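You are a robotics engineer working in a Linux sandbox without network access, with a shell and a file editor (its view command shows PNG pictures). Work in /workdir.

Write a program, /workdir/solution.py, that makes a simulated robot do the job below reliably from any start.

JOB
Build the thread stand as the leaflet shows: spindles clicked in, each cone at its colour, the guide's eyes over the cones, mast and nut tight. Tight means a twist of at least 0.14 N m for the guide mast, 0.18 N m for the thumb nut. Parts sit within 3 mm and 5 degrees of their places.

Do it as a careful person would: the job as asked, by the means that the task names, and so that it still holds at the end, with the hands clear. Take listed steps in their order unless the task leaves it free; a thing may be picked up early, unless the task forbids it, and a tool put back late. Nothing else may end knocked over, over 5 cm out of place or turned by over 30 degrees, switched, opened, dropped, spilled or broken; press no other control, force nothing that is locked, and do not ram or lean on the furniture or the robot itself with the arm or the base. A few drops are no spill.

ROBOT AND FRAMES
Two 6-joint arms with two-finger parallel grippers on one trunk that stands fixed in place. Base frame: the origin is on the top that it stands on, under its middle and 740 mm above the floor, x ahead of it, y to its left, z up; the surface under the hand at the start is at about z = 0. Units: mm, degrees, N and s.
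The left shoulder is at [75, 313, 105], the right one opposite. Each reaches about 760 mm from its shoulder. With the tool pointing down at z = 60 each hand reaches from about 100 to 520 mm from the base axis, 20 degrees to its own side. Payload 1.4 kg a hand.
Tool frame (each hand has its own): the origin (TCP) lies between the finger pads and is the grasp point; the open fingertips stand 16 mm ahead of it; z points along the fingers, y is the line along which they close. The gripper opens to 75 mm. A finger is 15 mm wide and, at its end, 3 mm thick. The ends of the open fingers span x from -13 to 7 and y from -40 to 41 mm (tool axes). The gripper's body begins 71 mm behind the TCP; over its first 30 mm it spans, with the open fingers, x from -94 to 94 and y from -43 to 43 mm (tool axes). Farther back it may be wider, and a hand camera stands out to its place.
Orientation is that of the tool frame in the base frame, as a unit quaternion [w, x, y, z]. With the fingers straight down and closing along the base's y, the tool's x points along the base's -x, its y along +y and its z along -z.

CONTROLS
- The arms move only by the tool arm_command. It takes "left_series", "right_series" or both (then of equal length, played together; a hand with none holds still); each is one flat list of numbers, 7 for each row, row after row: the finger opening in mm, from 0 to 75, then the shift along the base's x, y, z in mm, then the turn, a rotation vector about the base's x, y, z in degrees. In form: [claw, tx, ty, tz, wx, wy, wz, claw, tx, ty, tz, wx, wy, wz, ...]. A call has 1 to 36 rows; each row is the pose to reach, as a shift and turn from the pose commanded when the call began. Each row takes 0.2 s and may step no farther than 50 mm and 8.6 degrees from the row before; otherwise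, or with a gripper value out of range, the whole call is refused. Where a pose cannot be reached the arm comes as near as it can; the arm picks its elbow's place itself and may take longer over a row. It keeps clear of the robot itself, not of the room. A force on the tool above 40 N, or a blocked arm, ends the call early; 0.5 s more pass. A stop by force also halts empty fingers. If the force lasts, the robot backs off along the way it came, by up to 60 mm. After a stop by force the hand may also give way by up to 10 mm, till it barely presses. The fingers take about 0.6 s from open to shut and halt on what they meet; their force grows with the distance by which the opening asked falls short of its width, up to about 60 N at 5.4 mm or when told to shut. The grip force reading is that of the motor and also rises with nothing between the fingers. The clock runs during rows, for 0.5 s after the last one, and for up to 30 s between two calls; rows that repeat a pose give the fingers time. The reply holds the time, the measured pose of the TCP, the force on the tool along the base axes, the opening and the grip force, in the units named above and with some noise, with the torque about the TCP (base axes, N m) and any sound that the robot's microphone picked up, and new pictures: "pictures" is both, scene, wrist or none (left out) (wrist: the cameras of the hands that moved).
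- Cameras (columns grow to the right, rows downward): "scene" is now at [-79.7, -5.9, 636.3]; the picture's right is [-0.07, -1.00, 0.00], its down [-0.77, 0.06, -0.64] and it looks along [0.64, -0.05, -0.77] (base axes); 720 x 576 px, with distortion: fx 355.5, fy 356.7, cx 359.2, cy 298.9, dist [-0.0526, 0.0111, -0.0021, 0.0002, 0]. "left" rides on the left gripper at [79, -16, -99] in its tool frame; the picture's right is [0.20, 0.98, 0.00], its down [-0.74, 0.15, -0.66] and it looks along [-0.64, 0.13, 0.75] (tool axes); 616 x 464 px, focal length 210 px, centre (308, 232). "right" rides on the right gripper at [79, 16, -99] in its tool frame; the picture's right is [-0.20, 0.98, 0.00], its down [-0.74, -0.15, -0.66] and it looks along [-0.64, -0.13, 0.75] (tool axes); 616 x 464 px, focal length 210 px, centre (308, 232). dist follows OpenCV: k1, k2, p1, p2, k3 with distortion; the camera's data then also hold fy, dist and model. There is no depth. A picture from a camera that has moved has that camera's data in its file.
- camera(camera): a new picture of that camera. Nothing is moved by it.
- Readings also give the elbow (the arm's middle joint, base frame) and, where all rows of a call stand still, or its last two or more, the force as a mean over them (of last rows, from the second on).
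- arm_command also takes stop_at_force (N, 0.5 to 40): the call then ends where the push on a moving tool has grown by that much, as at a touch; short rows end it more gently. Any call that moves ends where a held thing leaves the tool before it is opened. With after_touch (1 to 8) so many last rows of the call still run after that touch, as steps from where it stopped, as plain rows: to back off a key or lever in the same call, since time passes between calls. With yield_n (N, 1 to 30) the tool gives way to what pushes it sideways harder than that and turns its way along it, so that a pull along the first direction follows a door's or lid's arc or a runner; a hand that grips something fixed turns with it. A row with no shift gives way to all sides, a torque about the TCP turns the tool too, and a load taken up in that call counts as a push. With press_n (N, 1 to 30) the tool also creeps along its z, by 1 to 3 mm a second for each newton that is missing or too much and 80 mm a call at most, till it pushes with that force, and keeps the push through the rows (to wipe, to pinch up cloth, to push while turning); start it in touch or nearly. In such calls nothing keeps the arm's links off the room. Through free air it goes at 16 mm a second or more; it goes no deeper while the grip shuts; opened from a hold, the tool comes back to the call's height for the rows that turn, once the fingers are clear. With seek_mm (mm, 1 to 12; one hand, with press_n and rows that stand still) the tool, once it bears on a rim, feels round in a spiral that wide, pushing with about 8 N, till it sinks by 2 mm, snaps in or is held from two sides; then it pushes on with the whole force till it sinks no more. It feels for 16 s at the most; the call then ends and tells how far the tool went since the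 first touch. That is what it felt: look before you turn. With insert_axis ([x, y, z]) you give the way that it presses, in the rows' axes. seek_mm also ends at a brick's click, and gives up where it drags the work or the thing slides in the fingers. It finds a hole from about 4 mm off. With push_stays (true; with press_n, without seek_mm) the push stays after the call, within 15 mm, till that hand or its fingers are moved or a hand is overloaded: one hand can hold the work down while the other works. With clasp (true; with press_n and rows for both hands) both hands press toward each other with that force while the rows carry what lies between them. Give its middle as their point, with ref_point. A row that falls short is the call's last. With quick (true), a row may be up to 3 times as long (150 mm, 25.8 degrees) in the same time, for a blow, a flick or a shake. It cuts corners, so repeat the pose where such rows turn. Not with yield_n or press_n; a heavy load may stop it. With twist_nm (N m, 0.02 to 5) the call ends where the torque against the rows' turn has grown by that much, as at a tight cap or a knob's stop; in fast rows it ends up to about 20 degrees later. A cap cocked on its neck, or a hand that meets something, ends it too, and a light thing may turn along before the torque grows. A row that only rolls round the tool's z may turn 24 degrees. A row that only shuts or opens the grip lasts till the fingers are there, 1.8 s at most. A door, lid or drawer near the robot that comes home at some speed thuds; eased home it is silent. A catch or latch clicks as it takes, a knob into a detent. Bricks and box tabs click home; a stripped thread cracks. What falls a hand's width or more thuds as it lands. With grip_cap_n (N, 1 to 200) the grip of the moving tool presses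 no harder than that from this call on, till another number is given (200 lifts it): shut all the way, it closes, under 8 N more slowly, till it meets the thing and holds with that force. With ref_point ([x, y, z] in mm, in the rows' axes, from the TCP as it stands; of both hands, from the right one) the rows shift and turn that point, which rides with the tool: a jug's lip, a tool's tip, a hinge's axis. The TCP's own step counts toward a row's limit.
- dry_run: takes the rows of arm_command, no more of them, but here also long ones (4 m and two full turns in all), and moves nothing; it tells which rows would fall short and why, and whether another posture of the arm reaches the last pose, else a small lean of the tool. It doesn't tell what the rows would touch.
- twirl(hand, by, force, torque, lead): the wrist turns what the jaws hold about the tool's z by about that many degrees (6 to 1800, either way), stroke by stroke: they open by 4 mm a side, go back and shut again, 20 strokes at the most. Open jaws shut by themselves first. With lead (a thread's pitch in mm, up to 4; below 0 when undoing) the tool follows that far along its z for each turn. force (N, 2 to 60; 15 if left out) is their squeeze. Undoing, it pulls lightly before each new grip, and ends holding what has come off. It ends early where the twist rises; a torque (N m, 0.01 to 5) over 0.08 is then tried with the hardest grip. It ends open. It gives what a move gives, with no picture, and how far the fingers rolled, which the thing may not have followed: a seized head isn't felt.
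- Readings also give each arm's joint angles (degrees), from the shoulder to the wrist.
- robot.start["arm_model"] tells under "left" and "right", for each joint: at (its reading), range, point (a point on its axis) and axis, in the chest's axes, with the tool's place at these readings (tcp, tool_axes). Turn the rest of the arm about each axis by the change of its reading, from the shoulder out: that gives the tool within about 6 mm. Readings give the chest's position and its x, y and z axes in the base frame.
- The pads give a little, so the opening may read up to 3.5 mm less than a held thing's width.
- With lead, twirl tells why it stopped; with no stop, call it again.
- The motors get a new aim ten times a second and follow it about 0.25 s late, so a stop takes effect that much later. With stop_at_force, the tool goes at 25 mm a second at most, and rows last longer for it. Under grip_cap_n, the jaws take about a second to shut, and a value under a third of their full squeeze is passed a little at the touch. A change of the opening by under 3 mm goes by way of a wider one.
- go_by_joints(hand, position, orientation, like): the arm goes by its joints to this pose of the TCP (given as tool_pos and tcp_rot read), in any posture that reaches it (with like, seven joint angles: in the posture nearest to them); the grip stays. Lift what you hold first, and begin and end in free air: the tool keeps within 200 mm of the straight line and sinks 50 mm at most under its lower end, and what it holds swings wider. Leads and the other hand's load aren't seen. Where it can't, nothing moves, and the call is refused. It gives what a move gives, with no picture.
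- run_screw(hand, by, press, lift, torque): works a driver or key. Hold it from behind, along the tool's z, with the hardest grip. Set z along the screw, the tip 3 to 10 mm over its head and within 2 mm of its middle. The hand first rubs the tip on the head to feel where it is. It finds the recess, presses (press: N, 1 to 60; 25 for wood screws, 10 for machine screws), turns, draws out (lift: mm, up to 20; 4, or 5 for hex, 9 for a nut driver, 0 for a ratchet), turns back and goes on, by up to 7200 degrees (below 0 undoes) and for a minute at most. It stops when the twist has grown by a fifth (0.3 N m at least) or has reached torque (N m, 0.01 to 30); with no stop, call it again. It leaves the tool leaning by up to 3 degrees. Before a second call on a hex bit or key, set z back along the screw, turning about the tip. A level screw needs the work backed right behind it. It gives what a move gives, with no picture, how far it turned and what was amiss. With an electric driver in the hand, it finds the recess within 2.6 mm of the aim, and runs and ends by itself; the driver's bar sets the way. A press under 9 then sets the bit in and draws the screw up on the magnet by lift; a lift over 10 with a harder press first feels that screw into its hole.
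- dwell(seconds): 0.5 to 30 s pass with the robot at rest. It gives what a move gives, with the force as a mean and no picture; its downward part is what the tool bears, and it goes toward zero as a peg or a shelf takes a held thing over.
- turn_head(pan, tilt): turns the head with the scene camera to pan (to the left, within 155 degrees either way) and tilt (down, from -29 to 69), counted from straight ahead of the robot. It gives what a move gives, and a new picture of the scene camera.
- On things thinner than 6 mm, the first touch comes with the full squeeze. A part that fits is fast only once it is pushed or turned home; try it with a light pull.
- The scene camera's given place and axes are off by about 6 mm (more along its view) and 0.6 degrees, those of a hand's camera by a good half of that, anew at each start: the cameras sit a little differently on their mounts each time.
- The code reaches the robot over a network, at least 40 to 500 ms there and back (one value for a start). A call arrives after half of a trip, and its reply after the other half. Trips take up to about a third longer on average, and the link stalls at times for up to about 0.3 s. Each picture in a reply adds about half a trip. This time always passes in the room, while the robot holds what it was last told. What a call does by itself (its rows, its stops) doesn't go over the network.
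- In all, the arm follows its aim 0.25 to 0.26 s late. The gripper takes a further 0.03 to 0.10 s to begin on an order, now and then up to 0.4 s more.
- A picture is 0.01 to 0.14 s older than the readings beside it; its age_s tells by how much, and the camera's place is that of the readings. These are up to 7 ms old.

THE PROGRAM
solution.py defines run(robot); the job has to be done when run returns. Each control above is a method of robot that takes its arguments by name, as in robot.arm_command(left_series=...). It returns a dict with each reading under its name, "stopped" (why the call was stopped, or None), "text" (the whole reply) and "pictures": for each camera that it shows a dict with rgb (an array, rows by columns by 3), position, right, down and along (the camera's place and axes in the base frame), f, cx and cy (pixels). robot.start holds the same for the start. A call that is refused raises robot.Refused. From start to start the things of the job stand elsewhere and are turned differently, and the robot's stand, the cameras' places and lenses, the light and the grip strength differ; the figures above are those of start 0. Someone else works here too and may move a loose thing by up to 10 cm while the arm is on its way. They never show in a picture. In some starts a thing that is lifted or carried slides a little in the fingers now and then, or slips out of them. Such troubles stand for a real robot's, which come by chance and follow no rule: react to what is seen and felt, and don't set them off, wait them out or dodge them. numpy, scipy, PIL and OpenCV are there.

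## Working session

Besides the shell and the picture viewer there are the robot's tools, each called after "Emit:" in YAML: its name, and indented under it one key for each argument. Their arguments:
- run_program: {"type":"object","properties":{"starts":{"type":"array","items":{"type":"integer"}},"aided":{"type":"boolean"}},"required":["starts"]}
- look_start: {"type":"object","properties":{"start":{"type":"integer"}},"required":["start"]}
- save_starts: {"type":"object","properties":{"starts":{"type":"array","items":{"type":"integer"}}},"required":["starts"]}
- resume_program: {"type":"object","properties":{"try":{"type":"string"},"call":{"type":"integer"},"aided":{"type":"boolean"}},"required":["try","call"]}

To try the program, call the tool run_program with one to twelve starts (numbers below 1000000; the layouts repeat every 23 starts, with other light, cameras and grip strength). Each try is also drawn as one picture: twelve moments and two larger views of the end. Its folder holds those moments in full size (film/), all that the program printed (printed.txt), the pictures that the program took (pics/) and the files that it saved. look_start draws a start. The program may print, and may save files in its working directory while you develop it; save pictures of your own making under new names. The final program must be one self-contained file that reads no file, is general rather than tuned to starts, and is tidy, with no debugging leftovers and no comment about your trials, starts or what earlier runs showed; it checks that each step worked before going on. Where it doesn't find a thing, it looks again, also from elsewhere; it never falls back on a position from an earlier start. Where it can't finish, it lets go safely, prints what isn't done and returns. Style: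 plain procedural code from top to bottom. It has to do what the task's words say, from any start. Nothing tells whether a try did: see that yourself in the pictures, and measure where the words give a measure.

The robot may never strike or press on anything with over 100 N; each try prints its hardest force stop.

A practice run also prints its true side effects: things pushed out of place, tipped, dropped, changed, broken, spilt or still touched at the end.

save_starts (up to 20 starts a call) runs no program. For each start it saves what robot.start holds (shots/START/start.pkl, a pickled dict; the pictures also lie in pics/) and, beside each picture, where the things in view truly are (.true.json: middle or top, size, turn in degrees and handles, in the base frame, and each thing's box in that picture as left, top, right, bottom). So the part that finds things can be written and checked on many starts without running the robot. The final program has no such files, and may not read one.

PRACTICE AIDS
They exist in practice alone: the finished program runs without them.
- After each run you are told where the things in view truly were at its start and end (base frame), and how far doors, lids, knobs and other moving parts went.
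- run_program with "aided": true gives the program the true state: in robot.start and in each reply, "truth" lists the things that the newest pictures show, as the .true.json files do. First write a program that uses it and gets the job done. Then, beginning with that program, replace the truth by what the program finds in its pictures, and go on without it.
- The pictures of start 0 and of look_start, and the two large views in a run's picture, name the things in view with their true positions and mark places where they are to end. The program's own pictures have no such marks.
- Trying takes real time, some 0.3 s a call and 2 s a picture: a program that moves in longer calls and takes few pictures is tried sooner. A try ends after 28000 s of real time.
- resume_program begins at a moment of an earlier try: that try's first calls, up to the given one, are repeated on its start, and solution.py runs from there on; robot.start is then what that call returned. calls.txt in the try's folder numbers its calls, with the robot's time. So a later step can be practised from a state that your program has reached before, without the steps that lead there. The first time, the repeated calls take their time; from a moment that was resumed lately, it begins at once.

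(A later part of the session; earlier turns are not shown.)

```bash
cd /workdir; cat src/p3*.py src/p4*.py
```

```text
# ------------------------------------------------------------------ pictures

TINTS = ("steel", "grey", "dark", "light", "brass") + COLOURS
WOOD = {}
RACK_HOLES = []
POSTS = np.array([[0, 0, 0, *UP, 90, 52, 40], [0, 0, 60, -0.28, 0, 0.96, 300, 24, 24]]
                 + [[*SHOULDER[hand][:2], 0, *UP, 135, 46, 46] for hand in SIDE]
                 + [[SHOULDER[hand][0], SHOULDER[hand][1] + aside, 0, *UP, 4, 50, 50] for hand in SIDE for aside in (-70, 70)])
SAMPLES = np.random.default_rng(0).standard_normal((1500, 6))
NEAR_FINGER = np.array([(6, 0, 16), (6, 3, 16), (-4, 0, 16), (6, 26, -60), (6, 2, -60), (-48, 0, -22),
                        (-70, 0, -60), (-14, 38, -66)], float)
PALM_CORNERS = np.array([(x, y * half, z) for y in (-1, 1) for x, half, z in (
    (2, 46, -72), (2, 46, -90), (-14, 46, -58), (-94, 46, -54), (-40, 56, -90), (-14, 40, -150))], float)


def project(view, local):
    """Pixels of points given in the camera's frame."""
    depth = np.maximum(local[..., 2], 5)
    x, y = local[..., 0] / depth, local[..., 1] / depth
    if view["dist"].any():
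        k1, k2, p1, p2 = view["dist"][:4]
        r2 = np.minimum(x * x + y * y, 4)
        scale = 1 + r2 * (k1 + k2 * r2) + 2 * p1 * y + 2 * p2 * x
        x, y = x * scale + p2 * r2, y * scale + p1 * r2
    lens = view["lens"]
    return np.stack([x * lens[0, 0] + lens[0, 2], y * lens[1, 1] + lens[1, 2]], -1)


def pixels_of(view, points):
    eye, axes = camera_pose(view)
    return project(view, (points - eye) @ axes)


def points_at_height(view, pixels, height):
    """Where the pixels' rays come down to a height; far away for rays that do not."""
    eye, axes = camera_pose(view)
    flat = cv2.undistortPoints(np.array(pixels, float).reshape(-1, 1, 2), view["lens"], view["dist"])[:, 0]
    rays = np.c_[flat, np.ones(len(flat))] @ axes.T
    return eye + rays * (abs(eye[2] - height) / np.maximum(-rays[:, 2:], 1e-3))


def on_table(points):
    return (points[:, 0] > 20) & (points[:, 0] < 700) & (points[:, 1] > -720) & (points[:, 1] < 900)


def robot_mask(view):
    """The pixels that the robot itself fills, and the picture's rim."""
    mask = np.ones(view["rgb"].shape[:2], np.uint8)
    mask[4:-4, 4:-4] = 0
    eye, axes = camera_pose(view)
    for hand, arm in ARMS.items():
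        if hand == view["camera"]:
            seat = camera_seat(hand)
            finger = NEAR_FINGER + [0, arm["gap"] / 2, 0]
            for corners in (finger, finger * [1, -1, 1], PALM_CORNERS):
                hull = cv2.convexHull(project(view, (corners - seat[0]) @ seat[1]).round().astype(np.int32))
                cv2.fillConvexPoly(mask, hull, 1)
                cv2.polylines(mask, [hull], True, 1, 4)
        else:
            balls = np.vstack(arm_balls(hand, arm["joints"], arm["gap"]))
            local = (balls[:, :3] - eye) @ axes
            for pixel, depth, radius in zip(project(view, local), local[:, 2], balls[:, 3]):
                if depth > 60:
                    cv2.circle(mask, pixel.astype(int), int(view["lens"][0, 0] * radius / depth + 2), 1, -1)
    return mask > 0


def tint_maps(light, red, warm):
    """How much each pixel looks like each of TINTS, from its brightness and hue relative to the wood."""
    def near(centre_red, centre_warm, inner, outer):
        return ramp(np.hypot(red - centre_red, warm - centre_warm), outer, inner)
    grey = near(-0.16, -0.3, 0.12, 0.29)
    dark = np.maximum(grey, ramp(light, -0.8, -1.3) * near(-0.1, -0.2, 0.3, 0.45)) * ramp(light, 0.05, -0.55)
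    return np.stack([0 * grey, grey, dark, grey * ramp(light, -0.7, 0), near(0.17, 0.6, 0.28, 0.52),
                     near(1.1, -0.2, 0.45, 0.9), near(-0.65, -0.9, 0.33, 0.62), near(-0.85, 0.2, 0.32, 0.62),
                     near(-0.02, 0.75, 0.28, 0.58)])


def edge_maps(tones):
    """The strength, from 0 to 1, of an edge across each of eight directions."""
    tones = tones * np.float32([1, 1.3, 1.3])
    across, down = (cv2.Sobel(tones, cv2.CV_32F, dx, 1 - dx, scale=1 / 8) for dx in (1, 0))
    xx, xy, yy = (across * across).sum(-1), (across * down).sum(-1), (down * down).sum(-1)
    maps = []
    for angle in np.arange(8) * np.pi / 8:
        c, s = float(np.cos(angle)), float(np.sin(angle))
        strength = c * c * xx + 2 * c * s * xy + s * s * yy
        maps.append(strength / (strength + 0.05 ** 2 + 4 * (xx + yy - strength)))
    return np.stack(maps)


def make_view(camera, picture):
    """A picture with its camera's data and the maps that the fits work on."""
    axes = Rotation.from_matrix(np.transpose([picture["right"], picture["down"], picture["along"]])).as_matrix()
    view = dict(camera=camera, given=(np.array(picture["position"], float), axes),
                dist=np.array(picture.get("dist", np.zeros(5)), float),
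                rgb=cv2.GaussianBlur(np.float32(picture["rgb"]), (0, 0), 0.6),
                lens=np.array([[picture["f"], 0, picture["cx"] - 0.5],
                               [0, picture.get("fy", picture["f"]), picture["cy"] - 0.5], [0, 0, 1]]))
    if camera in SIDE:
        view["joints"] = inverse(camera, chain(view["given"], invert(MOUNT[camera])))
        note_joints(camera, view["joints"])
    view["hidden"] = robot_mask(view)
    logs = np.log(view["rgb"] + 12)
    tones = np.dstack([logs.mean(-1), logs[..., 0] - logs[..., 1], logs[..., 1] - logs[..., 2]])
    rows, columns = np.array(np.nonzero(~view["hidden"][::6, ::6])) * 6
    table = tones[rows, columns][on_table(points_at_height(view, np.c_[columns, rows], 0))]
    table = table[(abs(table[:, 1] - 0.2) < 0.15) & (abs(table[:, 2] - 0.38) < 0.17)]
    if len(table) > 300:
        WOOD[camera] = np.median(table, 0)
    view["tones"] = tones - WOOD.get(camera, np.float32([4.9, 0.17, 0.32]))
    view["tints"] = tint_maps(*cv2.split(view["tones"]))
    view["edges"] = edge_maps(tones)
    return view


# ------------------------------------------------------------------ outlines

def ring(radius, spacing):
    angles = np.linspace(0, 2 * np.pi, max(int(2 * np.pi * radius / spacing), 10), endpoint=False)
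    return np.c_[np.cos(angles), np.sin(angles), 0 * angles]


def marks(points, along, outward, tint):
    """Outline samples: rows of (point, direction of the edge, outward direction, tint inside)."""
    rows = np.empty((len(points), 10))
    rows[:, :3], rows[:, 3:6], rows[:, 6:9], rows[:, 9] = points, along, outward, TINTS.index(tint)
    return rows


def moved_marks(pose, rows):
    return np.c_[rows[:, :3] @ pose[1].T + pose[0], rows[:, 3:6] @ pose[1].T, rows[:, 6:9] @ pose[1].T, rows[:, 9]]


def body_outline(body, eye, spacing):
    """The rims and flanks of a turned body that stand out for an eye given in the body's frame."""
    profile, tint = body["profile"], body["colour"]
    steps = np.diff(profile, axis=0)
    normals = steps[:, ::-1] * [1, -1] / norm(steps, axis=1)[:, None]
    found = []
    for index in range(1, len(profile) - 1):
        (radius, height), before, after = profile[index], normals[index - 1], normals[index]
        if before[0] * after[1] - before[1] * after[0] > 0:
            radial = ring(radius, spacing)
            sight = np.c_[radial @ eye - radius, np.full(len(radial), eye[2] - height)]
            faces = (sight @ before > 0).astype(int) + (sight @ after > 0)
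            for spokes, inside in ((radial[faces == 1], tint), (radial[(faces == 2) & (index in body["creases"])], "steel")):
                outward = spokes * (before + after)[0] + UP * (before + after)[1]
                found.append(marks(spokes * radius + height * UP, spokes @ rot_z(np.pi / 2), outward, inside))
    for (radius, height), step, normal in zip(profile, steps, normals):
        if step[1] > 2:
            cosine = (radius - normal[1] * (eye[2] - height) / normal[0]) / max(norm(eye[:2]), 1e-6)
            count = int(norm(step) / spacing) + 1
            flank = [radius, height] + step * (np.arange(count)[:, None] + 0.5) / count
            for sign in (-1, 1) if abs(cosine) < 1 else ():
                spoke = rot_z(np.arctan2(eye[1], eye[0]) + sign * np.arccos(cosine))[:, 0]
                plane = np.array([spoke, UP])
                found.append(marks(flank @ plane, step @ plane / norm(step), normal @ plane, tint))
    return np.vstack(found)


def plate_outline(eye, spacing):
    """The plate's colour dots, its holes and its far edges."""
    found = []
    for corner, colour in zip(CORNERS, PARTS["plate"]["colours"]):
        for offset, radius, tint in ((DOT_OFFSET, 10.3, colour), (HOLE_OFFSET, 4.9, "dark")):
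            spokes = ring(radius, 0.7 * spacing)
            found.append(marks(offset * corner + radius * spokes, spokes @ rot_z(np.pi / 2), spokes, tint))
    for quarter in range(4):
        outward, along, _ = rot_z(quarter * np.pi / 2).T
        if eye @ outward < PLATE_HALF:
            found.append(marks(PLATE_HALF * outward + np.arange(-90, 90, 2.5 * spacing)[:, None] * along,
                               along, outward, "light"))
    return found


def blocked(eye, points, frusta, margin):
    """Whether the line from each point to the eye passes through one of the frusta, grown by a margin."""
    if not len(frusta):
        return np.zeros(len(points), bool)
    rays, starts = eye - points, points[:, None] - frusta[:, :3]
    axis, length, foot, top = frusta[:, 3:6], frusta[:, 6], frusta[:, 7], frusta[:, 8]
    level, climb = (starts * axis).sum(-1), rays @ axis.T + 1e-9
    ends = (-margin - level) / climb, (length + margin - level) / climb
    first, last = np.maximum(np.minimum(*ends), 0), np.minimum(np.maximum(*ends), 1)
    radius, growth = foot + margin + (top - foot) / length * level, (top - foot) / length * climb
    a = (rays ** 2).sum(-1)[:, None] - climb ** 2 - growth ** 2
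    b = (starts * rays[:, None]).sum(-1) - level * climb - radius * growth
    c = (starts ** 2).sum(-1) - level ** 2 - radius ** 2
    least = np.min([t * (a * t + 2 * b) + c for t in (first, last, np.clip(-b / (a + 1e-9), first, last))], 0)
    return ((least < 0) & (first < last)).any(1)


def whole_outline(view, kind, pose, pitch):
    """A part's outline, sampled every few pixels: points, their outward directions in the picture, and tints."""
    eye, axes = camera_pose(view)
    local_eye = (eye - pose[0]) @ pose[1]
    spacing = pitch * norm(local_eye - HEIGHT[kind] / 2 * UP) / view["lens"][0, 0]
    if kind == "plate":
        rows = plate_outline(local_eye, spacing)
    else:
        rows = [moved_marks(body["pose"], body_outline(body, (local_eye - body["pose"][0]) @ body["pose"][1], spacing))
                for body in SHAPES[kind] if body["colour"] != "wire"]
    rows = np.vstack(rows)
    rows = moved_marks(pose, rows[~blocked(local_eye, rows[:, :3], FRUSTA[kind], -0.3)])
    local = (rows[:, :3] - eye) @ axes
    pixels = project(view, local)
    normals = (project(view, local + 0.1 * rows[:, 3:6] @ axes) - pixels)[:, ::-1] * [1, -1]
    normals *= np.sign(((project(view, local + 0.1 * rows[:, 6:9] @ axes) - pixels) * normals).sum(1))[:, None]
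    normals /= norm(normals, axis=1)[:, None] + 1e-12
    return rows[:, :3], normals, rows[:, 9].astype(int)


def outline(view, kind, pose, others, pitch=2.5):
    """That much of an outline as nothing hides, and what share of the whole it is."""
    eye, axes = camera_pose(view)
    points, normals, tints = whole_outline(view, kind, pose, pitch)
    local = (points - eye) @ axes
    shown = ~lookup(view["hidden"][None], 0, project(view, local)) & (local[:, 2] > 25)
    shown[shown] = ~blocked(eye, points[shown], others, 1.0)
    return points[shown], normals[shown], tints[shown], shown.sum() / max(len(shown), 1)


def lookup(maps, layers, pixels):
    columns = np.clip(pixels[..., 0] + 0.5, 0, maps.shape[2] - 1).astype(int)
    rows = np.clip(pixels[..., 1] + 0.5, 0, maps.shape[1] - 1).astype(int)
    return maps[layers, rows, columns]


def match(view, pixels, normals, tints, reach=1.5):
    """How well each outline sample lies on an edge that has the part's colour on its inner side."""
    directions = np.round(np.arctan2(normals[:, 1], normals[:, 0]) * 8 / np.pi).astype(int) % 8
    edge = lookup(view["edges"], directions, pixels)
    inside = lookup(view["tints"], tints, pixels - reach * normals)
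    outside = lookup(view["tints"], tints, pixels + reach * normals)
    return np.where(tints == 0, edge, 0.5 * edge * (0.3 + 0.7 * inside) + 0.5 * (inside - 0.8 * outside))


def standing_frusta(*without):
    """All that is known to stand about or be held, as frusta."""
    found = [frusta_at(part["kind"], part_pose(name)) for name, part in PARTS.items() if name not in without]
    rack = [[[*place[:2], 0, *UP, RACK_TOP, 16, 16]] for place in RACK_HOLES if "rack" not in without]
    return np.vstack(found + rack + [POSTS])


# ------------------------------------------------------------------ fitting a part to a picture

def pixel_rates(view, points, centre):
    """The points' pixels, and how these move with a shift of the part and a turn about its centre."""
    pixels = pixels_of(view, points)
    moves = [np.tile(unit, (len(points), 1)) for unit in np.eye(3)] + [np.cross(unit, points - centre) for unit in np.eye(3)]
    return pixels, (pixels_of(view, points + 1e-4 * np.array(moves)) - pixels) / 1e-4


def nudged(pose, change):
    return pose[0] + change[:3], turn(change[3:]) @ pose[1]


def edge_offsets(view, pixels, normals, width):
    """How far along its normal each sample lies from the likeliest edge, and how clear that edge is."""
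    steps = np.arange(-5, 5.1, 0.5)
    lines = pixels[:, None] + normals[:, None] * steps[:, None]
    aside = normals[:, None, ::-1] * [0.8, -0.8]
    shades = sum(cv2.remap(view["rgb"], np.float32(lines + k * aside), None, cv2.INTER_CUBIC) for k in (-1, 0, 1)) / 3
    slope = norm(shades[:, 2:] - shades[:, :-2], axis=2) / (norm(shades, axis=2).mean(1)[:, None] + 25)
    before, middle, after = slope[:, :-2], slope[:, 1:-1], slope[:, 2:]
    merit = np.sqrt(middle) * (middle >= before) * (middle > after) * np.exp(-0.5 * (steps[2:-2] / width) ** 2)
    best = np.arange(len(pixels)), merit.argmax(1)
    bend = np.minimum(before[best] - 2 * middle[best] + after[best], -1e-9)
    offsets = steps[2:-2][best[1]] + np.clip(0.25 * (before[best] - after[best]) / bend, -0.25, 0.25)
    return offsets, ramp(middle[best], 0.02, 0.09) * (merit[best] > 0)


def rough_fits(view, kind, pose, others, root):
    """A few poses, in units of the prior's spread, at which the outline matches best."""
    points, normals, tints, _ = outline(view, kind, pose, others, 4)
    if len(points) < 6:
        return []
    pixels, rates = pixel_rates(view, points, pose[0])
    rates = np.float32(root.T @ rates.reshape(6, -1))
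    span = np.sqrt((rates ** 2).sum() / len(points))
    seeds, scale = np.zeros((1, 6)), 1.3
    while span * scale > 0.8:
        count = len(SAMPLES) if span > 3 else 300
        trials = np.vstack([seeds, seeds[np.arange(count) % len(seeds)] + scale * SAMPLES[:count]])
        moves = (np.float32(trials) @ rates).reshape(len(trials), -1, 2)
        scores = match(view, np.float32(pixels) + moves, np.float32(normals), tints).mean(1) - 0.004 * (trials ** 2).sum(1)
        seeds = []
        while len(seeds) < 6 and scores.max() > -1:
            best = scores.argmax()
            seeds.append(trials[best])
            scores[((moves - moves[best]) ** 2).sum(2).mean(1) < 1.5 ** 2] = -1
        seeds, scale = np.array(seeds), scale / 2.5
    return list(seeds[:3])


def fine_fit(view, kind, pose, others, root, guess):
    """Slides the outline onto the picture's edges, from a guess in units of the prior's spread."""
    for width in (2.0, 1.5, 1.2):
        trial = nudged(pose, root @ guess)
        points, normals, tints, share = outline(view, kind, trial, others)
        if len(points) < 10:
            return None
        pixels, rates = pixel_rates(view, points, trial[0])
        offsets, clear = edge_offsets(view, pixels, normals, width)
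        design = np.c_[(rates * normals).sum(2).T @ root, np.full(len(points), 0.15)]
        wanted = offsets + design[:, :6] @ guess
        misses = offsets
        for _ in range(4):
            weights = clear / (1 + (misses / (0.4 * width)) ** 2) ** 2 / (0.45 ** 2 + 0.05 ** 2 * len(points))
            information = design.T @ (design * weights[:, None])
            pull = design.T @ (weights * wanted)
            solution = np.linalg.solve(information + np.eye(7), pull)
            misses = wanted - design @ solution
        guess = solution[:6]
    swell = information[:6, 6] / (information[6, 6] + 1)
    return dict(guess=guess, share=share, count=len(points), pose=nudged(pose, root @ guess),
                information=information[:6, :6] - np.outer(swell, information[6, :6]), pull=pull[:6] - swell * pull[6],
                snug=float(np.mean(np.minimum(2 * clear, 1) / (1 + (misses / 0.8) ** 4))),
                score=float(match(view, pixels, normals, tints).mean()))


def evidence(fit, cov):
    """The log likelihood of a fit under a prior of this covariance."""
    spread = np.eye(6) + cov @ fit["information"]
    return (fit["pull"] @ np.linalg.solve(spread, cov @ fit["pull"]) - np.linalg.slogdet(spread)[1]) / 2


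def measure(view, name, least=0.45, loose=np.zeros(6), learn=True):
    """Fits a part to a picture and takes the fit in. True: seen, False: not there, None: not in view.

    With loose, the part may have slid by about that much; the fit itself tells whether it has.
    """
    part, pose, camera = PARTS[name], part_pose(name), camera_pose(view)
    others = standing_frusta(name)
    points, _, _, share = outline(view, part["kind"], pose, others)
    if len(points) < 12 or share < 0.15:
        return None
    rows = sensitivity(lambda: chain(camera, chain(invert(camera_pose(view)), part_pose(name))),
                       [name, view["camera"], part["holder"]])
    blur = np.diag(pose_spread(0.05 + 0.12 * norm(pose[0] - camera[0]) / view["lens"][0, 0], 0.2, 0.08, 0.08) ** 2)
    firm, slide = rows @ BELIEF["cov"] @ rows.T + blur, rows[:, BELIEF["slots"][name]] * loose
    root = np.linalg.cholesky(firm + slide @ slide.T)
    whiten = np.linalg.inv(root)
    guesses = rough_fits(view, part["kind"], pose, others, root) + [np.zeros(6)] * bool(loose.any())
    fits = list(filter(None, (fine_fit(view, part["kind"], pose, others, root, guess) for guess in guesses)))
    if not fits:
        return None
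    for fit in fits:
        fit["slid"] = evidence(fit, np.eye(6)) > evidence(fit, whiten @ firm @ whiten.T) + 6
    fit = max(fits, key=lambda fit: fit["snug"] + fit["score"] - 0.008 * fit["guess"] @ fit["guess"] - 0.03 * fit["slid"])
    view.setdefault("fits", {})[name] = f"{fit['snug']:.2f}/{fit['score']:.2f}/{share:.1f}/{norm(fit['guess']):.1f}" + " SLID" * bool(fit["slid"])  # dbg
    if fit["snug"] < least or (fit["score"] < 0.7 * least and fit["snug"] < 0.8) or norm(fit["guess"]) > 6:
        if share < 0.5:
            return None
        part["misses"] += 1
        return False
    part["misses"] = 0
    if fit["slid"]:
        doubt(name, loose)
    if learn:
        soften = np.linalg.inv(np.eye(6) + fit["information"] @ whiten @ blur @ whiten.T)
        fuse(whiten @ rows, soften @ fit["information"], soften @ fit["pull"])
    return True


# ------------------------------------------------------------------ finding things on the table

BOXES = {}
LEAFLET_HALF = 210
TABLE_GRID = np.mgrid[30:690:3, -710:890:3, 0:1].reshape(3, -1).T.astype(float)
FINE_GRID = np.mgrid[-2:3, -2:3, 0:1].reshape(3, -1).T
KEY_SPOT = {"pad": (10, "dark"), "adapter": (17, "dark"), "guide": (12, "dark"), "nut": (18, "brass"),
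            "mast": (165, "grey"), "spindle": (100, "grey"), **{colour: (50, colour) for colour in COLOURS}}
LEAST_SCORE = {"pad": 0.5, "adapter": 0.45, "guide": 0.45, "nut": 0.52, "mast": 0.48, "spindle": 0.39,
               **{colour: 0.4 for colour in COLOURS}}
PART_KINDS = {**{colour: colour for colour in COLOURS}, "guide": "guide",
              **{f"{kind} {k}": kind for kind in ("pad", "adapter") for k in range(4)}, "nut": "nut", "mast": "mast",
              **{f"spindle {k}": "spindle" for k in range(4)}}


def find_plate(view):
    """Finds the square of four colour dots, and so the plate and which colour belongs where."""
    dots = []
    for colour in COLOURS:
        _, _, stats, centres = cv2.connectedComponentsWithStats(np.uint8(view["tints"][TINTS.index(colour)] > 0.5))
        places = points_at_height(view, centres, PLATE_TOP)
        dots.append(places[(stats[:, 4] > 12) & (stats[:, 4] < 220) & on_table(places)])
    best = None
    for choice in np.ndindex(*map(len, dots)):
        places = np.array([dot[index] for dot, index in zip(dots, choice)])
        spokes = (places - places.mean(0)) @ [1, 1j, 0]
        axes = rot_z(np.angle(-np.sum(spokes ** 4)) / 4)
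        misses = norm((places - places.mean(0)) @ axes - DOT_OFFSET * CORNERS[:, None], axis=2)
        if best is None or misses.min(1).max() < best[0]:
            best = misses.min(1).max(), (places.mean(0), axes), [COLOURS[index] for index in misses.argmin(1)]
    if best is None or best[0] > 9:
        return False
    set_part("plate", "plate", best[1], pose_spread(12, 0.7, 0.05, 2))
    PARTS["plate"]["colours"] = best[2]
    return bool(measure(view, "plate"))


def find_leaflet(view):
    """Notes the leaflet's foot line behind the plate, so that the hands keep off it."""
    centre = part_pose("plate")[0]
    grid = np.mgrid[125:500:4, -330:331:10, 0:1].T[0] + [*centre[:2], 0]
    paper = lookup(view["tints"], TINTS.index("grey"), pixels_of(view, grid))
    runs = np.lib.stride_tricks.sliding_window_view(paper, 8, axis=1).min(2) > 0.4
    feet = grid[np.arange(len(grid)), runs.argmax(1)][runs.any(1)] - [0, centre[1], 0]
    inner = feet[abs(feet[:, 1]) < 150]
    if len(inner) > 15:
        slope = np.median((inner[8:, 0] - inner[:-8, 0]) / (inner[8:, 1] - inner[:-8, 1]))
        ahead = np.median(inner[:, 0] - slope * inner[:, 1])
        along, middles = feet[abs(feet[:, 0] - ahead - slope * feet[:, 1]) < 12, 1], np.arange(-120, 121, 5)
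        counts = (abs(along - middles[:, None]) <= LEAFLET_HALF).sum(1)
        middles = middles[counts >= counts.max() - 1]
        axes = rot_z(-np.arctan(slope)) @ rot_y(12 * DEG)
        BOXES["leaflet"] = (([ahead, centre[1], 0] + axes @ [20, middles.mean(), 150], axes),
                            np.array([22, LEAFLET_HALF + np.ptp(middles) / 2, 160]))


def unexplained(view, *without):
    """The pixels that neither the robot nor a known part fills."""
    mask = cv2.dilate(np.uint8(view["hidden"]), np.ones((9, 9), np.uint8))
    eye, axes = camera_pose(view)
    spokes = ring(1, 0.4)
    for row in standing_frusta(*without):
        rim = spokes[:, :2] @ np.linalg.svd(row[None, 3:6])[2][1:]
        local = (row[:3] + np.vstack([rim * row[7], rim * row[8] + row[3:6] * row[6]]) - eye) @ axes
        if local[:, 2].min() > 20:
            hull = cv2.convexHull(project(view, local).round().astype(np.int32))
            cv2.fillConvexPoly(mask, hull, 1)
            cv2.polylines(mask, [hull], True, 1, 3)
    return mask == 0


def scores_at(view, kind, places, axes, free):
    """How well the part's outline matches at each of many places; hidden stretches count a little against it."""
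    scores = np.zeros(len(places))
    cells = np.floor(places[:, :2] / (70 if view["camera"] == "scene" else 25)) @ [1000, 1]
    for cell in np.unique(cells):
        group = np.nonzero(cells == cell)[0]
        middle = places[group].mean(0)
        points, normals, tints = whole_outline(view, kind, (middle, axes), 2.5)
        if kind == "spindle" and axes[2, 2] > 0.9:
            above = points[:, 2] > RACK_TOP + 10
            points, normals, tints = points[above], normals[above], tints[above]
        pixels = pixels_of(view, points + (places[group] - middle)[:, None])
        shown = lookup(free[None], 0, pixels)
        scores[group] = (match(view, pixels, normals, tints) * shown).sum(1) / (0.75 * shown.sum(1) + 0.25 * len(points) + 1)
    return scores


def vacant(places, *without):
    """Which places on the table are not taken by the plate, the leaflet, the robot or a known part."""
    free = abs((places - part_pose("plate")[0]) @ part_pose("plate")[1])[:, :2].max(1) > PLATE_HALF
    if "leaflet" in BOXES:
        (middle, axes), half = BOXES["leaflet"]
        local = (places - middle) @ axes
        free &= (local[:, 0] < -half[0] - 5) | (abs(local[:, 1]) > half[1] + local[:, 0])
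    for row in standing_frusta(*without):
        if row[2] < 12 and row[5] > 0.9:
            free &= (places[:, 0] - row[0]) ** 2 + (places[:, 1] - row[1]) ** 2 > (row[7] + 10) ** 2
    return free


def likely_places(view, kind, places, axes, free):
    """Those places at which the part's most telling spot would show the right colour."""
    height, tint = KEY_SPOT[kind]
    shade = cv2.dilate(view["tints"][TINTS.index(tint)] * free, np.ones((5, 5), np.uint8))
    return places[lookup(shade[None], 0, pixels_of(view, places + height * axes[:, 2])) > 0.35]


def find_upright(view, kind, free, places):
    """The best score and pose of such a part standing at one of these places."""
    places = likely_places(view, kind, places, np.eye(3), free)
    best = 0.0, None
    for yaw in np.arange(0, 90, 3) * DEG if kind == "guide" else [0.0]:
        scores = scores_at(view, kind, places, rot_z(yaw), free)
        if len(scores) and scores.max() > best[0] - 0.1:
            close = (places[np.argsort(-scores)[:8], None] + FINE_GRID).reshape(-1, 3)
            scores = scores_at(view, kind, close, rot_z(yaw), free)
            if scores.max() > best[0]:
                best = scores.max(), (close[scores.argmax()], rot_z(yaw))
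    return best


def find_rack(view, free, places, present):
    """The best score and the four places of a row of spindles, of which those with these numbers are still there."""
    places = likely_places(view, "spindle", places[places[:, 0] > 150] + RACK_FLOOR * UP, np.eye(3), free)
    scores = scores_at(view, "spindle", places, np.eye(3), free)
    chart = np.zeros((1, 600, 300), np.float32)
    cells = (places[:, :2] + [0, 800]) / 3
    chart[0, cells[:, 1].round().astype(int), cells[:, 0].round().astype(int)] = scores
    chart[0] = 0.8 * cv2.dilate(chart[0], np.ones((3, 3), np.uint8)) + 0.2 * chart[0]
    places, best = places[np.argsort(-scores)[:300]], (0.0, None)
    for angle in np.arange(50, 131, 1.5) * DEG if len(places) else ():
        for anchor in present:
            rows = places[:, None] + RACK_PITCH * (np.arange(4) - anchor)[:, None] * rot_z(angle)[:, 0]
            found = np.sort(lookup(chart, 0, (rows[:, present, :2] + [0, 800]) / 3), 1)
            found = np.average(found, 1, [3, 3, 2, 2][:len(present)])
            if found.max() > best[0]:
                best = found.max(), rows[found.argmax()]
    return best


def note_rack(row):
    RACK_HOLES[:] = row
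    along = row[-1] - row[0]
    middle = np.array([*row.mean(0)[:2], RACK_TOP / 2])
    BOXES["rack"] = (middle, rot_z(np.arctan2(along[1], along[0]))), np.array([2 * RACK_PITCH + 3, 21, RACK_TOP / 2])


def missing():
    """The parts that were never found, or were not where they should be at the last look."""
    return [name for name in PART_KINDS if name not in PARTS or (PARTS[name]["misses"] and not PARTS[name]["holder"])]


def in_rack(name):
    return PART_KINDS.get(name) == "spindle" and not PARTS.get(name, {}).get("handled")


def find_missing(view, names):
    """Looks through a picture for these parts: all over the table, or around where they were last known to be."""
    for name in names:
        if name not in missing():
            continue
        kind, places = PART_KINDS[name], TABLE_GRID
        if name in PARTS:
            places = places[norm((places - part_pose(name)[0])[:, :2], axis=1) < 90 + 40 * PARTS[name]["misses"]]
        free = unexplained(view, *(PARTS if kind in ("mast", "spindle") else missing()))
        if in_rack(name):
            present = [k for k in range(4) if in_rack(f"spindle {k}")]
            if name != f"spindle {present[0]}" or any(f"spindle {k}" not in missing() for k in present):
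                continue
            score, row = find_rack(view, free, places[vacant(places, *missing(), "rack")], present)
            dbg("rack", score, row[0] if row is not None else None)
            if score > LEAST_SCORE[kind]:
                note_rack(row)
                for k in present:
                    set_part(f"spindle {k}", kind, (row[k], np.eye(3)), pose_spread(8, 0.2, 1.5, 0.1))
                    measure(view, f"spindle {k}", 0.35)
        else:
            score, pose = find_upright(view, kind, free, places[vacant(places, *missing())])
            dbg("find", name, view["camera"], score, pose[0] if pose else None)
            if score > LEAST_SCORE[kind]:
                set_part(name, kind, pose, pose_spread(12, 0.1, 0.1, 3 if kind == "guide" else 0.1))
                measure(view, name, 0.4)
```

```bash
cd /workdir; cat src/p5*.py src/p6*.py
```

```text
# ------------------------------------------------------------------ room to move

WALL = (np.array([850.0, 0, 400]), np.eye(3)), np.array([100.0, 1500, 500])
KEEP_OFF = np.c_[POSTS[:, :6], [(85, 65, 35), (300, 24, 24)] + [(108, 58, 58)] * 2 + [(58, 38, 36)] * 4]


def skin_of(kind):
    """Points on a part's surface, as balls without size."""
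    points = []
    for row in FRUSTA[kind]:
        across = np.linalg.svd(row[None, 3:6])[2][1:]
        for share in np.linspace(0, 1, int(row[6] / 30) + 2):
            radius = row[7] + share * (row[8] - row[7])
            points.append(row[:3] + share * row[6] * row[3:6] + radius * ring(radius, 14)[::1 + 2 * (radius < 9), :2] @ across)
    return np.pad(np.vstack(points), ((0, 0), (0, 1)))


SKIN = {kind: skin_of(kind) for kind in SHAPES}


def held_by(hand):
    return next((name for name, part in PARTS.items() if part["holder"] == hand), None)


def surroundings(*without):
    """What an arm has to keep clear of: frusta and boxes."""
    boxes = [WALL, *BOXES.values()]
    if "plate" in PARTS:
        boxes.append((raised(part_pose("plate"), -PLATE_TOP / 2), np.array([PLATE_HALF, PLATE_HALF, PLATE_TOP / 2])))
    return standing_frusta(*without), boxes


def gaps_to(balls, world):
    """The least gap between the balls and each frustum, each box and, last, the table."""
    (frusta, boxes), centres = world, balls[:, :3]
    feet, axis, length = frusta[:, :3], frusta[:, 3:6], frusta[:, 6]
    level = centres @ axis.T - (feet * axis).sum(1)
    radial = np.sqrt(abs((centres ** 2).sum(1)[:, None] - 2 * centres @ feet.T + (feet ** 2).sum(1) - level ** 2))
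    out = radial - frusta[:, 7] - (frusta[:, 8] - frusta[:, 7]) * np.clip(level / length, 0, 1)
    over = np.maximum(-level, level - length)
    gaps = [np.where((out > 0) & (over > 0), np.sqrt(out ** 2 + over ** 2), np.maximum(out, over))]
    for (middle, axes), half in boxes:
        beyond = abs((centres - middle) @ axes) - half
        gaps.append(norm(np.maximum(beyond, 0), axis=1) + np.minimum(beyond.max(1), 0))
    return (np.column_stack(gaps + [centres[:, 2]]) - balls[:, 3:]).min(0)


def self_room(hand, joints, gap):
    """A measure like a gap that falls to zero where the robot would no longer let the arm come nearer to its body."""
    (upper, fore, wrist, tool), (body, fingers) = links(hand, joints), hand_balls(hand, gap)
    body[body[:, 0] < 0, 3] += 10
    outer = np.vstack([placed(wrist, LINK_BALLS[2]), placed(tool, np.vstack([body, fingers]))])
    every = np.vstack([outer, placed(fore, LINK_BALLS[1]), placed(upper, LINK_BALLS[0][-2:])])
    own = np.array([[*upper[0], *upper[1][:, 2], UPPER_ARM[2], 36, 16]])
    return 3 * (min(gaps_to(every, (KEEP_OFF, []))[:-1].min(), gaps_to(outer, (own, []))[0]) - 11)


def upper_arm_room(balls, world):
    return gaps_to(balls, (world[0][:-len(POSTS)], world[1])).min() - 8


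def room_for(hand):
    """A function that tells the least gap around this arm and its load, for any joint angles."""
    held, other, gap = held_by(hand), ARMS[OTHER[hand]], max(ARMS[hand]["gap"], ARMS[hand]["grip"])
    frusta, boxes = surroundings(held)
    balls = np.vstack(arm_balls(OTHER[hand], other["joints"], other["gap"]))
    balls = np.vstack([balls[balls[:, 3] > 15], balls[balls[:, 3] <= 15][::8] + [0, 0, 0, 14]])
    drums = np.c_[balls[:, :3] - balls[:, 3:] * UP, np.tile(UP, (len(balls), 1)), balls[:, 3:] * [2, 1, 1]]
    world = np.vstack([drums, frusta]), boxes
    load = placed(own_pose(held), SKIN[PARTS[held]["kind"]]) if held else np.zeros((0, 4))

    def room(joints):
        upper, *rest = arm_balls(hand, joints, gap)
        return min(gaps_to(np.vstack(rest + [placed(pose_at(hand, joints), load)]), world).min(),
                   upper_arm_room(upper, world), self_room(hand, joints, gap))
    return room


# ------------------------------------------------------------------ moving the arms

ROBOT = {}
STIFFNESS = np.array([80.0, 80, 80, 40, 10, 10])
FRICTION = np.array([0.4, 0.5, 0.45, 0.5, 0.75, 0.7]) * DEG
LOAD_FRICTION = np.array([0, 0.07, 0.07, 0.35, 0.3, 0]) * DEG
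PARKED = {hand: np.array([135 * side, 30, 45, 80, 0, 0]) * DEG for hand, side in SIDE.items()}
FOLDED = np.array([-12, 78, 72, 0, 0]) * DEG
JOINT_SETS = np.array(list(np.ndindex(*[2] * 6))[1:], bool)


class Trouble(Exception):
    """A step did not go as it should."""


def act(control, **arguments):
    reply = getattr(ROBOT["robot"], control)(**arguments)
    note_reply(reply)
    ROBOT["heard"] += "".join(line for line in reply["text"].splitlines() if line.startswith("heard"))
    return reply


def start_arms(robot):
    ROBOT.update(robot=robot, heard="")
    note_reply(robot.start)
    for arm in ARMS.values():
        arm.update(command=arm["joints"], grip=75.0, ease=np.zeros(6), friction=np.ones(6), failed=[])


def stride(hand, first, second):
    """The step between two sets of joint angles, in full rows."""
    (a, a_axes), (b, b_axes) = forward(hand, first), forward(hand, second)
    angle = np.arccos(min((np.sum(a_axes * b_axes) - 1) / 2, 1))
    return max(norm(b - a) / 48, angle / (8.3 * DEG), abs(second - first).max() / (12 * DEG))


def play(hand, commands, **options):
    """Sends joint commands as rows of tool poses."""
    arm = ARMS[hand]
    rows = [arm["command"]]
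    for command in commands:
        length = stride(hand, rows[-1], command)
        rows += list(np.linspace(rows[-1], command, 2 if length < 1 else int(1.5 * length) + 2)[1:])
    for first in range(1, len(rows), 36):
        start, series = forward(hand, rows[first - 1]), []
        for arm["command"] in rows[first:first + 36]:
            place, axes = forward(hand, arm["command"])
            series += [arm["grip"], *(place - start[0]), *(turn_vector(axes @ start[1].T) / DEG)]
        reply = act("arm_command", **{hand + "_series": [float(number) for number in series]}, **options)
        if reply["stopped"]:
            arm["command"] = arm["joints"]
            take_stand(hand)
            if "twist_nm" in options and "torque" in reply["stopped"]:
                break
            raise Trouble(f"the {hand} arm was stopped: {reply['stopped']}")
        if "out of reach" in reply["text"]:
            wanted, arm["command"] = arm["command"], arm["joints"]
            take_stand(hand)
            if stride(hand, wanted, arm["joints"]) > 1:
                raise Trouble(f"the {hand} arm can't get there")
            return play(hand, rows[first + 36:], **options) if rows[first + 36:] else reply
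    return reply


def take_stand(hand):
    """Sets the commanded pose outright, as rows only ever add to it."""
    place, axes = forward(hand, ARMS[hand]["command"])
    try:
        act("go_by_joints", hand=hand, position=place.tolist(),
            orientation=np.roll(Rotation.from_matrix(axes).as_quat(), 1).tolist())
    except ROBOT["robot"].Refused:
        pass


def set_grip(hand, opening, force=200):
    ARMS[hand]["grip"] = opening
    play(hand, [ARMS[hand]["command"]], grip_cap_n=force)


def leads(hand, joints, changes):
    """How far the commands must run ahead of joints that move by these changes, to overcome their friction."""
    arm = ARMS[hand]
    friction = arm["friction"] * (FRICTION + LOAD_FRICTION * abs(weight_torques(joints)))
    return arm["ease"] + friction * np.clip(changes / (0.003 * DEG), -1, 1)


def led(hand, path):
    """The commands that take the joints along a path."""
    changes = np.diff([ARMS[hand]["joints"], *path], axis=0)
    return [joints + leads(hand, joints, change) for joints, change in zip(path, changes)]


def follow(hand, path, learn=True):
    """Leads the joints along a path, a point a row, and leaves them at ease. In free air it learns their friction."""
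    arm, commands = ARMS[hand], led(hand, path)
    rest = path[-1] + arm["ease"]
    play(hand, commands + [commands[-1]] * 2 + [rest])
    if learn:
        way = np.sign(commands[-1] - rest) * (abs(commands[-1] - rest) > 0.2 * DEG)
        short = np.clip(path[-1] - arm["joints"], -DEG, DEG) * abs(way)
        arm["ease"] = np.clip(arm["ease"] + 0.45 * short, -2 * DEG, 2 * DEG)
        arm["friction"] = np.clip(arm["friction"] + 0.12 * way * short / DEG, 0.5, 2)


def paced(hand, points, speed):
    """Points along a path, one for each row, at a share of the full speed and with gentle ends."""
    along = np.cumsum([0] + [stride(hand, a, b) + 1e-6 for a, b in zip(points, points[1:])])
    count, steps = 0, np.zeros(1)
    while steps.sum() < along[-1]:
        count += 1
        steps = np.minimum(np.minimum(0.3 * np.arange(1, count + 1), 0.07 * np.arange(count, 0, -1) ** 1.7), 0.93 * speed)
    stops = np.cumsum(steps) / steps.sum() * along[-1]
    return np.transpose([np.interp(stops, along, column) for column in np.transpose(points)])


def straight(hand, goal, speed=0.5):
    """The path that takes the tool straight to a pose."""
    place, axes = tool_pose(hand)
    shift, spin = goal[0] - place, turn_vector(goal[1] @ axes.T)
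    points = [joints_for(hand, (place + share * shift, turn(share * spin) @ axes)) for share in np.linspace(0, 1, 9)]
    return paced(hand, np.clip(points, JOINT_LOW, JOINT_HIGH), speed)


def lifted(hand, joints, height):
    """The arm raised by a height, with the tool swung outward as far as the wrist needs for that."""
    place, axes = raised(forward(hand, joints), height)
    for swing in np.arange(0, 90, 2) * DEG:
        found = inverse(hand, (place, turn(-swing * rot_z(joints[0])[:, 1]) @ axes))
        if found[3] <= max(JOINT_HIGH[3] - 2 * DEG, joints[3] + 1e-6) and found[2] >= min(32 * DEG, joints[2] - 1e-6):
            break
    return np.clip(found, JOINT_LOW, JOINT_HIGH)


def joined(hand, corners):
    """Closely spaced joint angles along the straight lines between some."""
    return [joints for a, b in zip(corners, corners[1:]) for joints in np.linspace(a, b, int(2 * stride(hand, a, b)) + 3)]


def travel(hand, goal):
    """Goes up, across and down to these joint angles, no higher than the things on the way ask for.

    To and from its parking place the arm swings round folded, since what stands beside the table is not known.
    """
    room, ends, best = room_for(hand), (ARMS[hand]["joints"], goal), (-np.inf, None)
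    least = [min(room(end), 14) - 4 for end in ends]
    via = [np.r_[85 * DEG * SIDE[hand], FOLDED]] if max(end[0] * SIDE[hand] for end in ends) > 120 * DEG else []
    for level in range(0, 481, 40):
        rises = [max(level - forward(hand, end)[0][2], 0) for end in ends]
        legs = [[lifted(hand, end, height) for height in np.linspace(0, rise, int(rise / 25) + 2)]
                for end, rise in zip(ends, rises)]
        across = joined(hand, [legs[0][-1], *via, legs[1][-1]])
        spare = min([min(map(room, across)) - 28] + [2 * (min(map(room, leg)) - low) for leg, low in zip(legs, least)])
        if spare > best[0] + 1:
            best = spare, legs[0] + across + legs[1][::-1]
        if spare > 0:
            break
    dbg("  travel", hand, level, best[0])
    if best[0] < -22:
        raise Trouble(f"there is no clear way for the {hand} arm")
    ARMS[hand]["ease"] *= 0.5
    follow(hand, paced(hand, best[1], 1.0), learn=False)
    take_stand(hand)


def park(hand):
    if abs(ARMS[hand]["joints"] - PARKED[hand]).max() > 5 * DEG:
        travel(hand, PARKED[hand])


def park_high(hand):
    """Parks an arm by a way that passes over anything that may stand on the table."""
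    joints = ARMS[hand]["joints"]
    corners = [lifted(hand, joints, height) for height in range(0, 181, 30)]
    corners += [np.r_[joints[0], FOLDED], np.r_[0.8 * PARKED[hand][0], FOLDED], PARKED[hand]]
    follow(hand, paced(hand, joined(hand, corners), 1.0), learn=False)
    take_stand(hand)


def jacobian(hand, joints, point):
    """How a point that rides with the tool shifts, and how the tool turns, with each joint."""
    back = invert(pose_at(hand, joints))
    moves = [chain(pose_at(hand, joints + 1e-5 * unit), back) for unit in np.eye(6)]
    return np.transpose([np.r_[place + axes @ point - point, axes[2, 1], axes[0, 2], axes[1, 0]]
                         for place, axes in moves]) / 1e-5


def nudge(hand, point, miss, allowed):
    """Takes out a small miss (shift, turn) at a point with as few joints as will do, since each one that moves adds scatter."""
    rates, miss = allowed @ jacobian(hand, ARMS[hand]["joints"], point), allowed @ miss
    options = []
    for chosen in JOINT_SETS:
        change = np.zeros(6)
        change[chosen] = np.linalg.solve(rates[:, chosen].T @ rates[:, chosen] + np.eye(chosen.sum()) / (3 * DEG) ** 2,
                                         rates[:, chosen].T @ miss)
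        options.append((norm(miss - rates @ change) ** 2 + norm(0.08 * DEG * rates[:, chosen]) ** 2, change))
    change = min(options, key=lambda option: option[0])[1]
    slack = np.clip(ARMS[hand]["slack"] + change / (0.1 * DEG), -1, 1) - ARMS[hand]["slack"]
    follow(hand, (ARMS[hand]["joints"] + change - 0.7 * value(hand)[12:18] * slack)[None])


def pushing(hand, joints, point, force, torque=(0, 0, 0)):
    """What to add to the joint commands so that the tool exerts a force (N) and a torque (N m) at a point."""
    return jacobian(hand, joints, point).T @ np.r_[np.divide(force, 1000), torque] / STIFFNESS


def relax(hand):
    play(hand, [ARMS[hand]["joints"] + ARMS[hand]["ease"]])


# ------------------------------------------------------------------ looking

def snap(camera):
    return make_view(camera, act("camera", camera=camera)["pictures"][camera])


def looseness(name):
    """How far a part may have slid or been nudged since the last look."""
    kind, holder = PARTS[name]["kind"], PARTS[name]["holder"]
    if holder in SIDE:
        return np.r_[3, 0.4, 3, np.array([1.5, 5, 1.5] if kind != "guide" else [4, 5, 4]) * DEG]
    if holder == "plate":
        return pose_spread(0, 0, 0, 4 * (kind == "guide"))
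    return pose_spread(1, 0.3, 4, 0) if kind == "spindle" else pose_spread(5, 0, 0, 3)


def look(camera, *first, reach=np.inf):
    """Takes a picture and fits the named parts, then the others within reach. Returns the view with what it showed."""
    view = snap(camera)
    eye = camera_pose(view)[0]
    others = sorted(PARTS, key=lambda name: (name != "plate", PARTS[name]["kind"] in ("spindle", "mast"),
                                             norm(part_pose(name)[0] - eye)))
    view["seen"] = {}
    for name in [*first, *others]:
        if name not in view["seen"] and (name in first or norm(part_pose(name)[0] - eye) < reach):
            view["seen"][name] = measure(view, name, loose=looseness(name) * (name in first))
    dbg("  look", camera, " ".join(f"{n}:{'?YN'[[None, True, False].index(s)]}" + ("(" + view.get("fits", {}).get(n, "") + ")") * (n in first or s is False) for n, s in view["seen"].items() if s is not None or n in first))
    return view


def bearing(hand, place):
    return np.arctan2(place[1] - SHOULDER[hand][1], place[0] - SHOULDER[hand][0])


def tool_axes(yaw, tilt):
    """The tool pointing down, tilted toward the yaw's direction, with its fingers closing level."""
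    return rot_z(yaw) @ rot_y(np.pi - tilt)


def viewpoint(hand, spot, aside, tilt, nearest, margin=35):
    """Joint angles from which the hand's camera sees a spot, from as near as there is room; None if there are none."""
    room, axes = room_for(hand), tool_axes(bearing(hand, spot) + aside, tilt)
    for distance in range(nearest, 480, 25):
        joints = joints_for(hand, (spot - axes @ [55 - 0.26 * distance, 0, distance], axes))
        joints = np.clip(joints, JOINT_LOW + 4 * DEG, JOINT_HIGH - 4 * DEG)
        palm = forward(hand, joints)[0] - forward(hand, joints)[1] @ TOOL - SHOULDER[hand]
        if room(joints) > margin and abs(joints[0]) < 100 * DEG and palm @ rot_z(joints[0])[:, 0] > 70:
            return joints
    return None


def survey():
    """Parks the arms and looks over the table until the plate and all parts are found."""
    for hand in SIDE:
        park(hand)
    for pan in (5, 30, -20, 5):
        act("turn_head", pan=pan, tilt=55)
        view = look("scene")
        if view["seen"].get("plate") or find_plate(view):
            if "leaflet" not in BOXES:
                find_leaflet(view)
            find_missing(view, missing())
            if not missing() and pan == 5:
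                return
    if "plate" not in PARTS:
        raise Trouble("the base plate is not in sight")


def glance():
    """Sees whether the loose parts are still where they were."""
    view = snap("scene")
    gone = [name for name, part in PARTS.items() if name != "plate" and not part["holder"] and not in_rack(name)
            and measure(view, name, 0.35, learn=False) is False]
    dbg("  glance", gone)
    find_missing(view, gone)


def seek(name):
    """Looks for a missing part with the hands' cameras: where it was last known, and then all over the table."""
    spots = [part_pose(name)[0] * [1, 1, 0]] * 2 if name in PARTS else []
    spots += [np.array([x, y, 0.0]) for x, y in ((520, 300), (300, 560), (110, 480), (200, 300), (120, 120), (520, 50),
                                                 (120, -120), (520, -250), (200, -300), (300, -520), (110, -480))]
    for count, spot in enumerate(spots):
        hand = "left" if spot[1] > 0 else "right"
        park(OTHER[hand])
        joints = viewpoint(hand, spot, 45 * DEG * (count == 1), 15 * DEG, 150)
        if joints is not None:
            travel(hand, joints)
            find_missing(look(hand, reach=450), missing())
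        if name not in missing():
            return


def calibrate(hand):
    """Looks at the known parts from several postures, which tells the arm's and the camera's errors."""
    places = np.array([part_pose(name)[0] for name in PARTS])
    own = places[np.argsort(norm(places - SHOULDER[hand] - [300, 0, 0], axis=1))[:6]].mean(0)
    plate = part_pose("plate")[0]
    for spot, aside, tilt, nearest in ((plate, 0, 40, 330), (plate, 50, 35, 260), (own, 55, 30, 220),
                                       (own, -55, 30, 170), (own, 0, 15, 120), (plate, -55, 25, 120), (plate, 10, 10, 90)):
        joints = viewpoint(hand, spot, aside * SIDE[hand] * DEG, tilt * DEG, nearest, 30 + nearest / 8)
        if joints is not None:
            travel(hand, joints)
            view = look(hand, "plate", reach=600)
            if any(view["seen"].values()):
                find_missing(view, [name for name in missing() if name not in PARTS])
```

```bash
cd /workdir; cat src/p7*.py
```

```text
# ------------------------------------------------------------------ choosing how to hold a part

GRIPS = {
    "mast": dict(height=155, width=28, opening=54, depth=4, rise=60, tilt=45),
    "spindle": dict(height=84, width=12, opening=32, depth=6, rise=50, tilt=25),
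    "pad": dict(height=8, width=55.6, opening=75, depth=0, rise=35, tilt=30),
    "adapter": dict(height=9, width=35, opening=58, depth=0, rise=50, tilt=30),
    "guide": dict(height=10, width=30, opening=52, depth=1, rise=35, tilt=35),
    "nut": dict(height=18, width=30, opening=54, depth=2, rise=40, tilt=45),
    **{colour: dict(height=80, width=43, opening=68, depth=4, rise=55, tilt=35) for colour in COLOURS},
}
TILTS = np.arange(-40, 81, 10) * DEG
SPINS = np.arange(0, 360, 15) * DEG
QUARTERS = np.arange(4) * np.pi / 2
NO_PLAN = dict(cost=np.inf)


def spun(pose, angle):
    return pose[0], pose[1] @ rot_z(angle)


def grip_pose(kind, tilt, spin):
    """The tool's pose in the frame of a part that it grips."""
    axes, grip = tool_axes(spin, tilt), GRIPS[kind]
    return grip["height"] * UP - axes @ [1.5 - 0.7 * grip["depth"], 0, 11.5 - grip["depth"]], axes


def stance_cost(hand, pose, opening, rise, world):
    """How awkward and tight a tool pose is, with the way straight up from it; infinite where it won't do."""
    palm = pose[0] - pose[1] @ TOOL - SHOULDER[hand]
    if norm(palm[:2]) < 60 or joint_margin(inverse(hand, pose)) < -8 * DEG:
        return np.inf
    stops = [joints_for(hand, raised(pose, height)) for height in (rise, 0)]
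    margin = min(map(joint_margin, stops))
    if margin < 1.5 * DEG or abs(stops[1][0]) > 115 * DEG:
        return np.inf
    balls = [arm_balls(hand, joints, opening) for joints in np.linspace(*stops, int(rise / 70) + 2)]
    body = gaps_to(np.vstack([group for groups in balls for group in groups[1:4]]), world)
    if body.min() < 4:
        return np.inf
    body = np.r_[body, upper_arm_room(balls[-1][0], world), min(self_room(hand, joints, opening) for joints in stops)]
    fingers = gaps_to(np.vstack([groups[4] for groups in balls]), world)
    if body.min() < 4 or fingers.min() < -2 or fingers[:len(world[0])].min() < 0.5:
        return np.inf
    return (8 * np.exp(-body / 8).sum() + 4 * np.exp(-fingers[:len(world[0])] / 4).sum() + 3 * np.exp(-margin / (6 * DEG))
            + 0.4 * (stops[1][4] ** 2 + stops[1][5] ** 2) + 2 * np.exp((60 - norm(palm[:2])) / 15))


def pick_costs(hand, name, pose, tilt, world):
    """The cost of gripping a part at this tilt, for each spin around its axis. Grips that have failed cost more."""
    kind, costs = PARTS[name]["kind"], {}
    for spin in SPINS[abs(wrap(SPINS, np.pi / 2)) < 20 * DEG] if kind == "guide" else SPINS:
        tool = chain(pose, grip_pose(kind, tilt, spin))
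        failures = sum(norm(place - tool[0]) < 15 and norm(axes - tool[1]) < 0.5 for place, axes in ARMS[hand]["failed"])
        costs[spin] = stance_cost(hand, tool, GRIPS[kind]["opening"], GRIPS[kind]["rise"], world) + 2 * failures
    return costs


def place_costs(hand, kind, grip, seat, world):
    """The cost of setting a part that is so gripped on a seat, for each spin that the part may have there."""
    return {spin: stance_cost(hand, chain(seat_pose(seat, seat["stop"], spin), grip), GRIPS[kind]["width"] + 14,
                              max(seat["entry"] - seat["stop"] + 15, GRIPS[kind]["rise"] - 10), world)
            for spin in (QUARTERS if kind == "guide" and seat["base"] else SPINS)}


def seat_on(base, place, entry=0.0, stop=0.0, axes=np.eye(3)):
    """A place on the plate or, with None, the table. A part meets its pin or hole at the height entry and is let go at stop."""
    return dict(base=base, pose=(np.array(place, float), axes), entry=entry, stop=stop)


def seat_pose(seat, height=0.0, spin=0.0):
    return raised(spun(chain(frame_of(seat["base"]), seat["pose"]), spin), height)


def direct_plan(name, pose, seat, best=NO_PLAN):
    """The cheapest way to bring a part from a pose to a seat in one grip, if it beats the best plan so far."""
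    kind, world = PARTS[name]["kind"], surroundings(name)
    for hand in sorted(SIDE, key=lambda hand: norm(pose[0] - SHOULDER[hand])):
        for tilt in sorted(TILTS, key=lambda tilt: abs(tilt / DEG - GRIPS[kind]["tilt"])):
            liking = ((tilt / DEG - GRIPS[kind]["tilt"]) / (30 if seat["base"] else 70)) ** 2
            costs = pick_costs(hand, name, pose, tilt, world) if liking < best["cost"] else {}
            for spin in sorted(costs, key=costs.get)[:6 if kind == "guide" else 1]:
                grip, cost = grip_pose(kind, tilt, spin), liking + costs[spin]
                if cost < best["cost"]:
                    cost += min(place_costs(hand, kind, grip, seat, world).values())
                if cost < best["cost"]:
                    best = dict(cost=cost, name=name, hand=hand, grip=grip, seat=seat)
    return best


def free_spots(name, *near):
    """Some roomy places on the table, well apart, the nearest to these points first."""
    world, size = surroundings(name), norm(SKIN[PARTS[name]["kind"]][:, :2], axis=1).max()
    grid, spots = np.mgrid[130:480:20, -340:560:20, 0:1].reshape(3, -1).T.astype(float), []
    room = np.array([gaps_to(np.r_[place + 5 * UP, size][None], world)[:-1].min() for place in grid])
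    reach = np.min([norm((grid - SHOULDER[hand])[:, :2], axis=1) for hand in SIDE], 0)
    rank = sum(norm(grid - point, axis=1) for point in near) + 8 * np.maximum(70 - room, 0) + 3 * np.maximum(250 - reach, 0)
    for index in np.argsort(rank):
        if room[index] > 22 and all(norm(grid[index] - spot) > 100 for spot in spots):
            spots.append(grid[index])
    return spots[:7]


def next_move(names, seat):
    """The plan for one of these like parts: straight to the seat, or first to a handier place on the table."""
    best = NO_PLAN
    for name in names:
        best = direct_plan(name, part_pose(name), seat, best)
    for name in names if best["cost"] > 9 else ():
        for spot in free_spots(name, part_pose(name)[0], seat_pose(seat)[0]):
            onward = direct_plan(name, (spot, np.eye(3)), seat, dict(cost=best["cost"] - 4))["cost"] + 4
            first = direct_plan(name, part_pose(name), seat_on(None, spot), dict(cost=best["cost"] - onward)) if onward < best["cost"] else {}
            if "grip" in first:
                best = dict(first, cost=first["cost"] + onward)
    return best


def hardest_first(seats):
    """Orders pairs of kind and seat so that the ones which their neighbours would hinder most come first."""
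    frusta, boxes = surroundings()

    def cost(kind, seat):
        world = np.vstack([frusta_at(other, seat_pose(place)) for other, place in seats if place is not seat] + [frusta]), boxes
        return min(min(place_costs(hand, kind, grip_pose(kind, tilt, 0), seat, world).values())
                   for hand in SIDE for tilt in TILTS[TILTS > 0])
    return sorted(seats, key=lambda pair: -cost(*pair))
```

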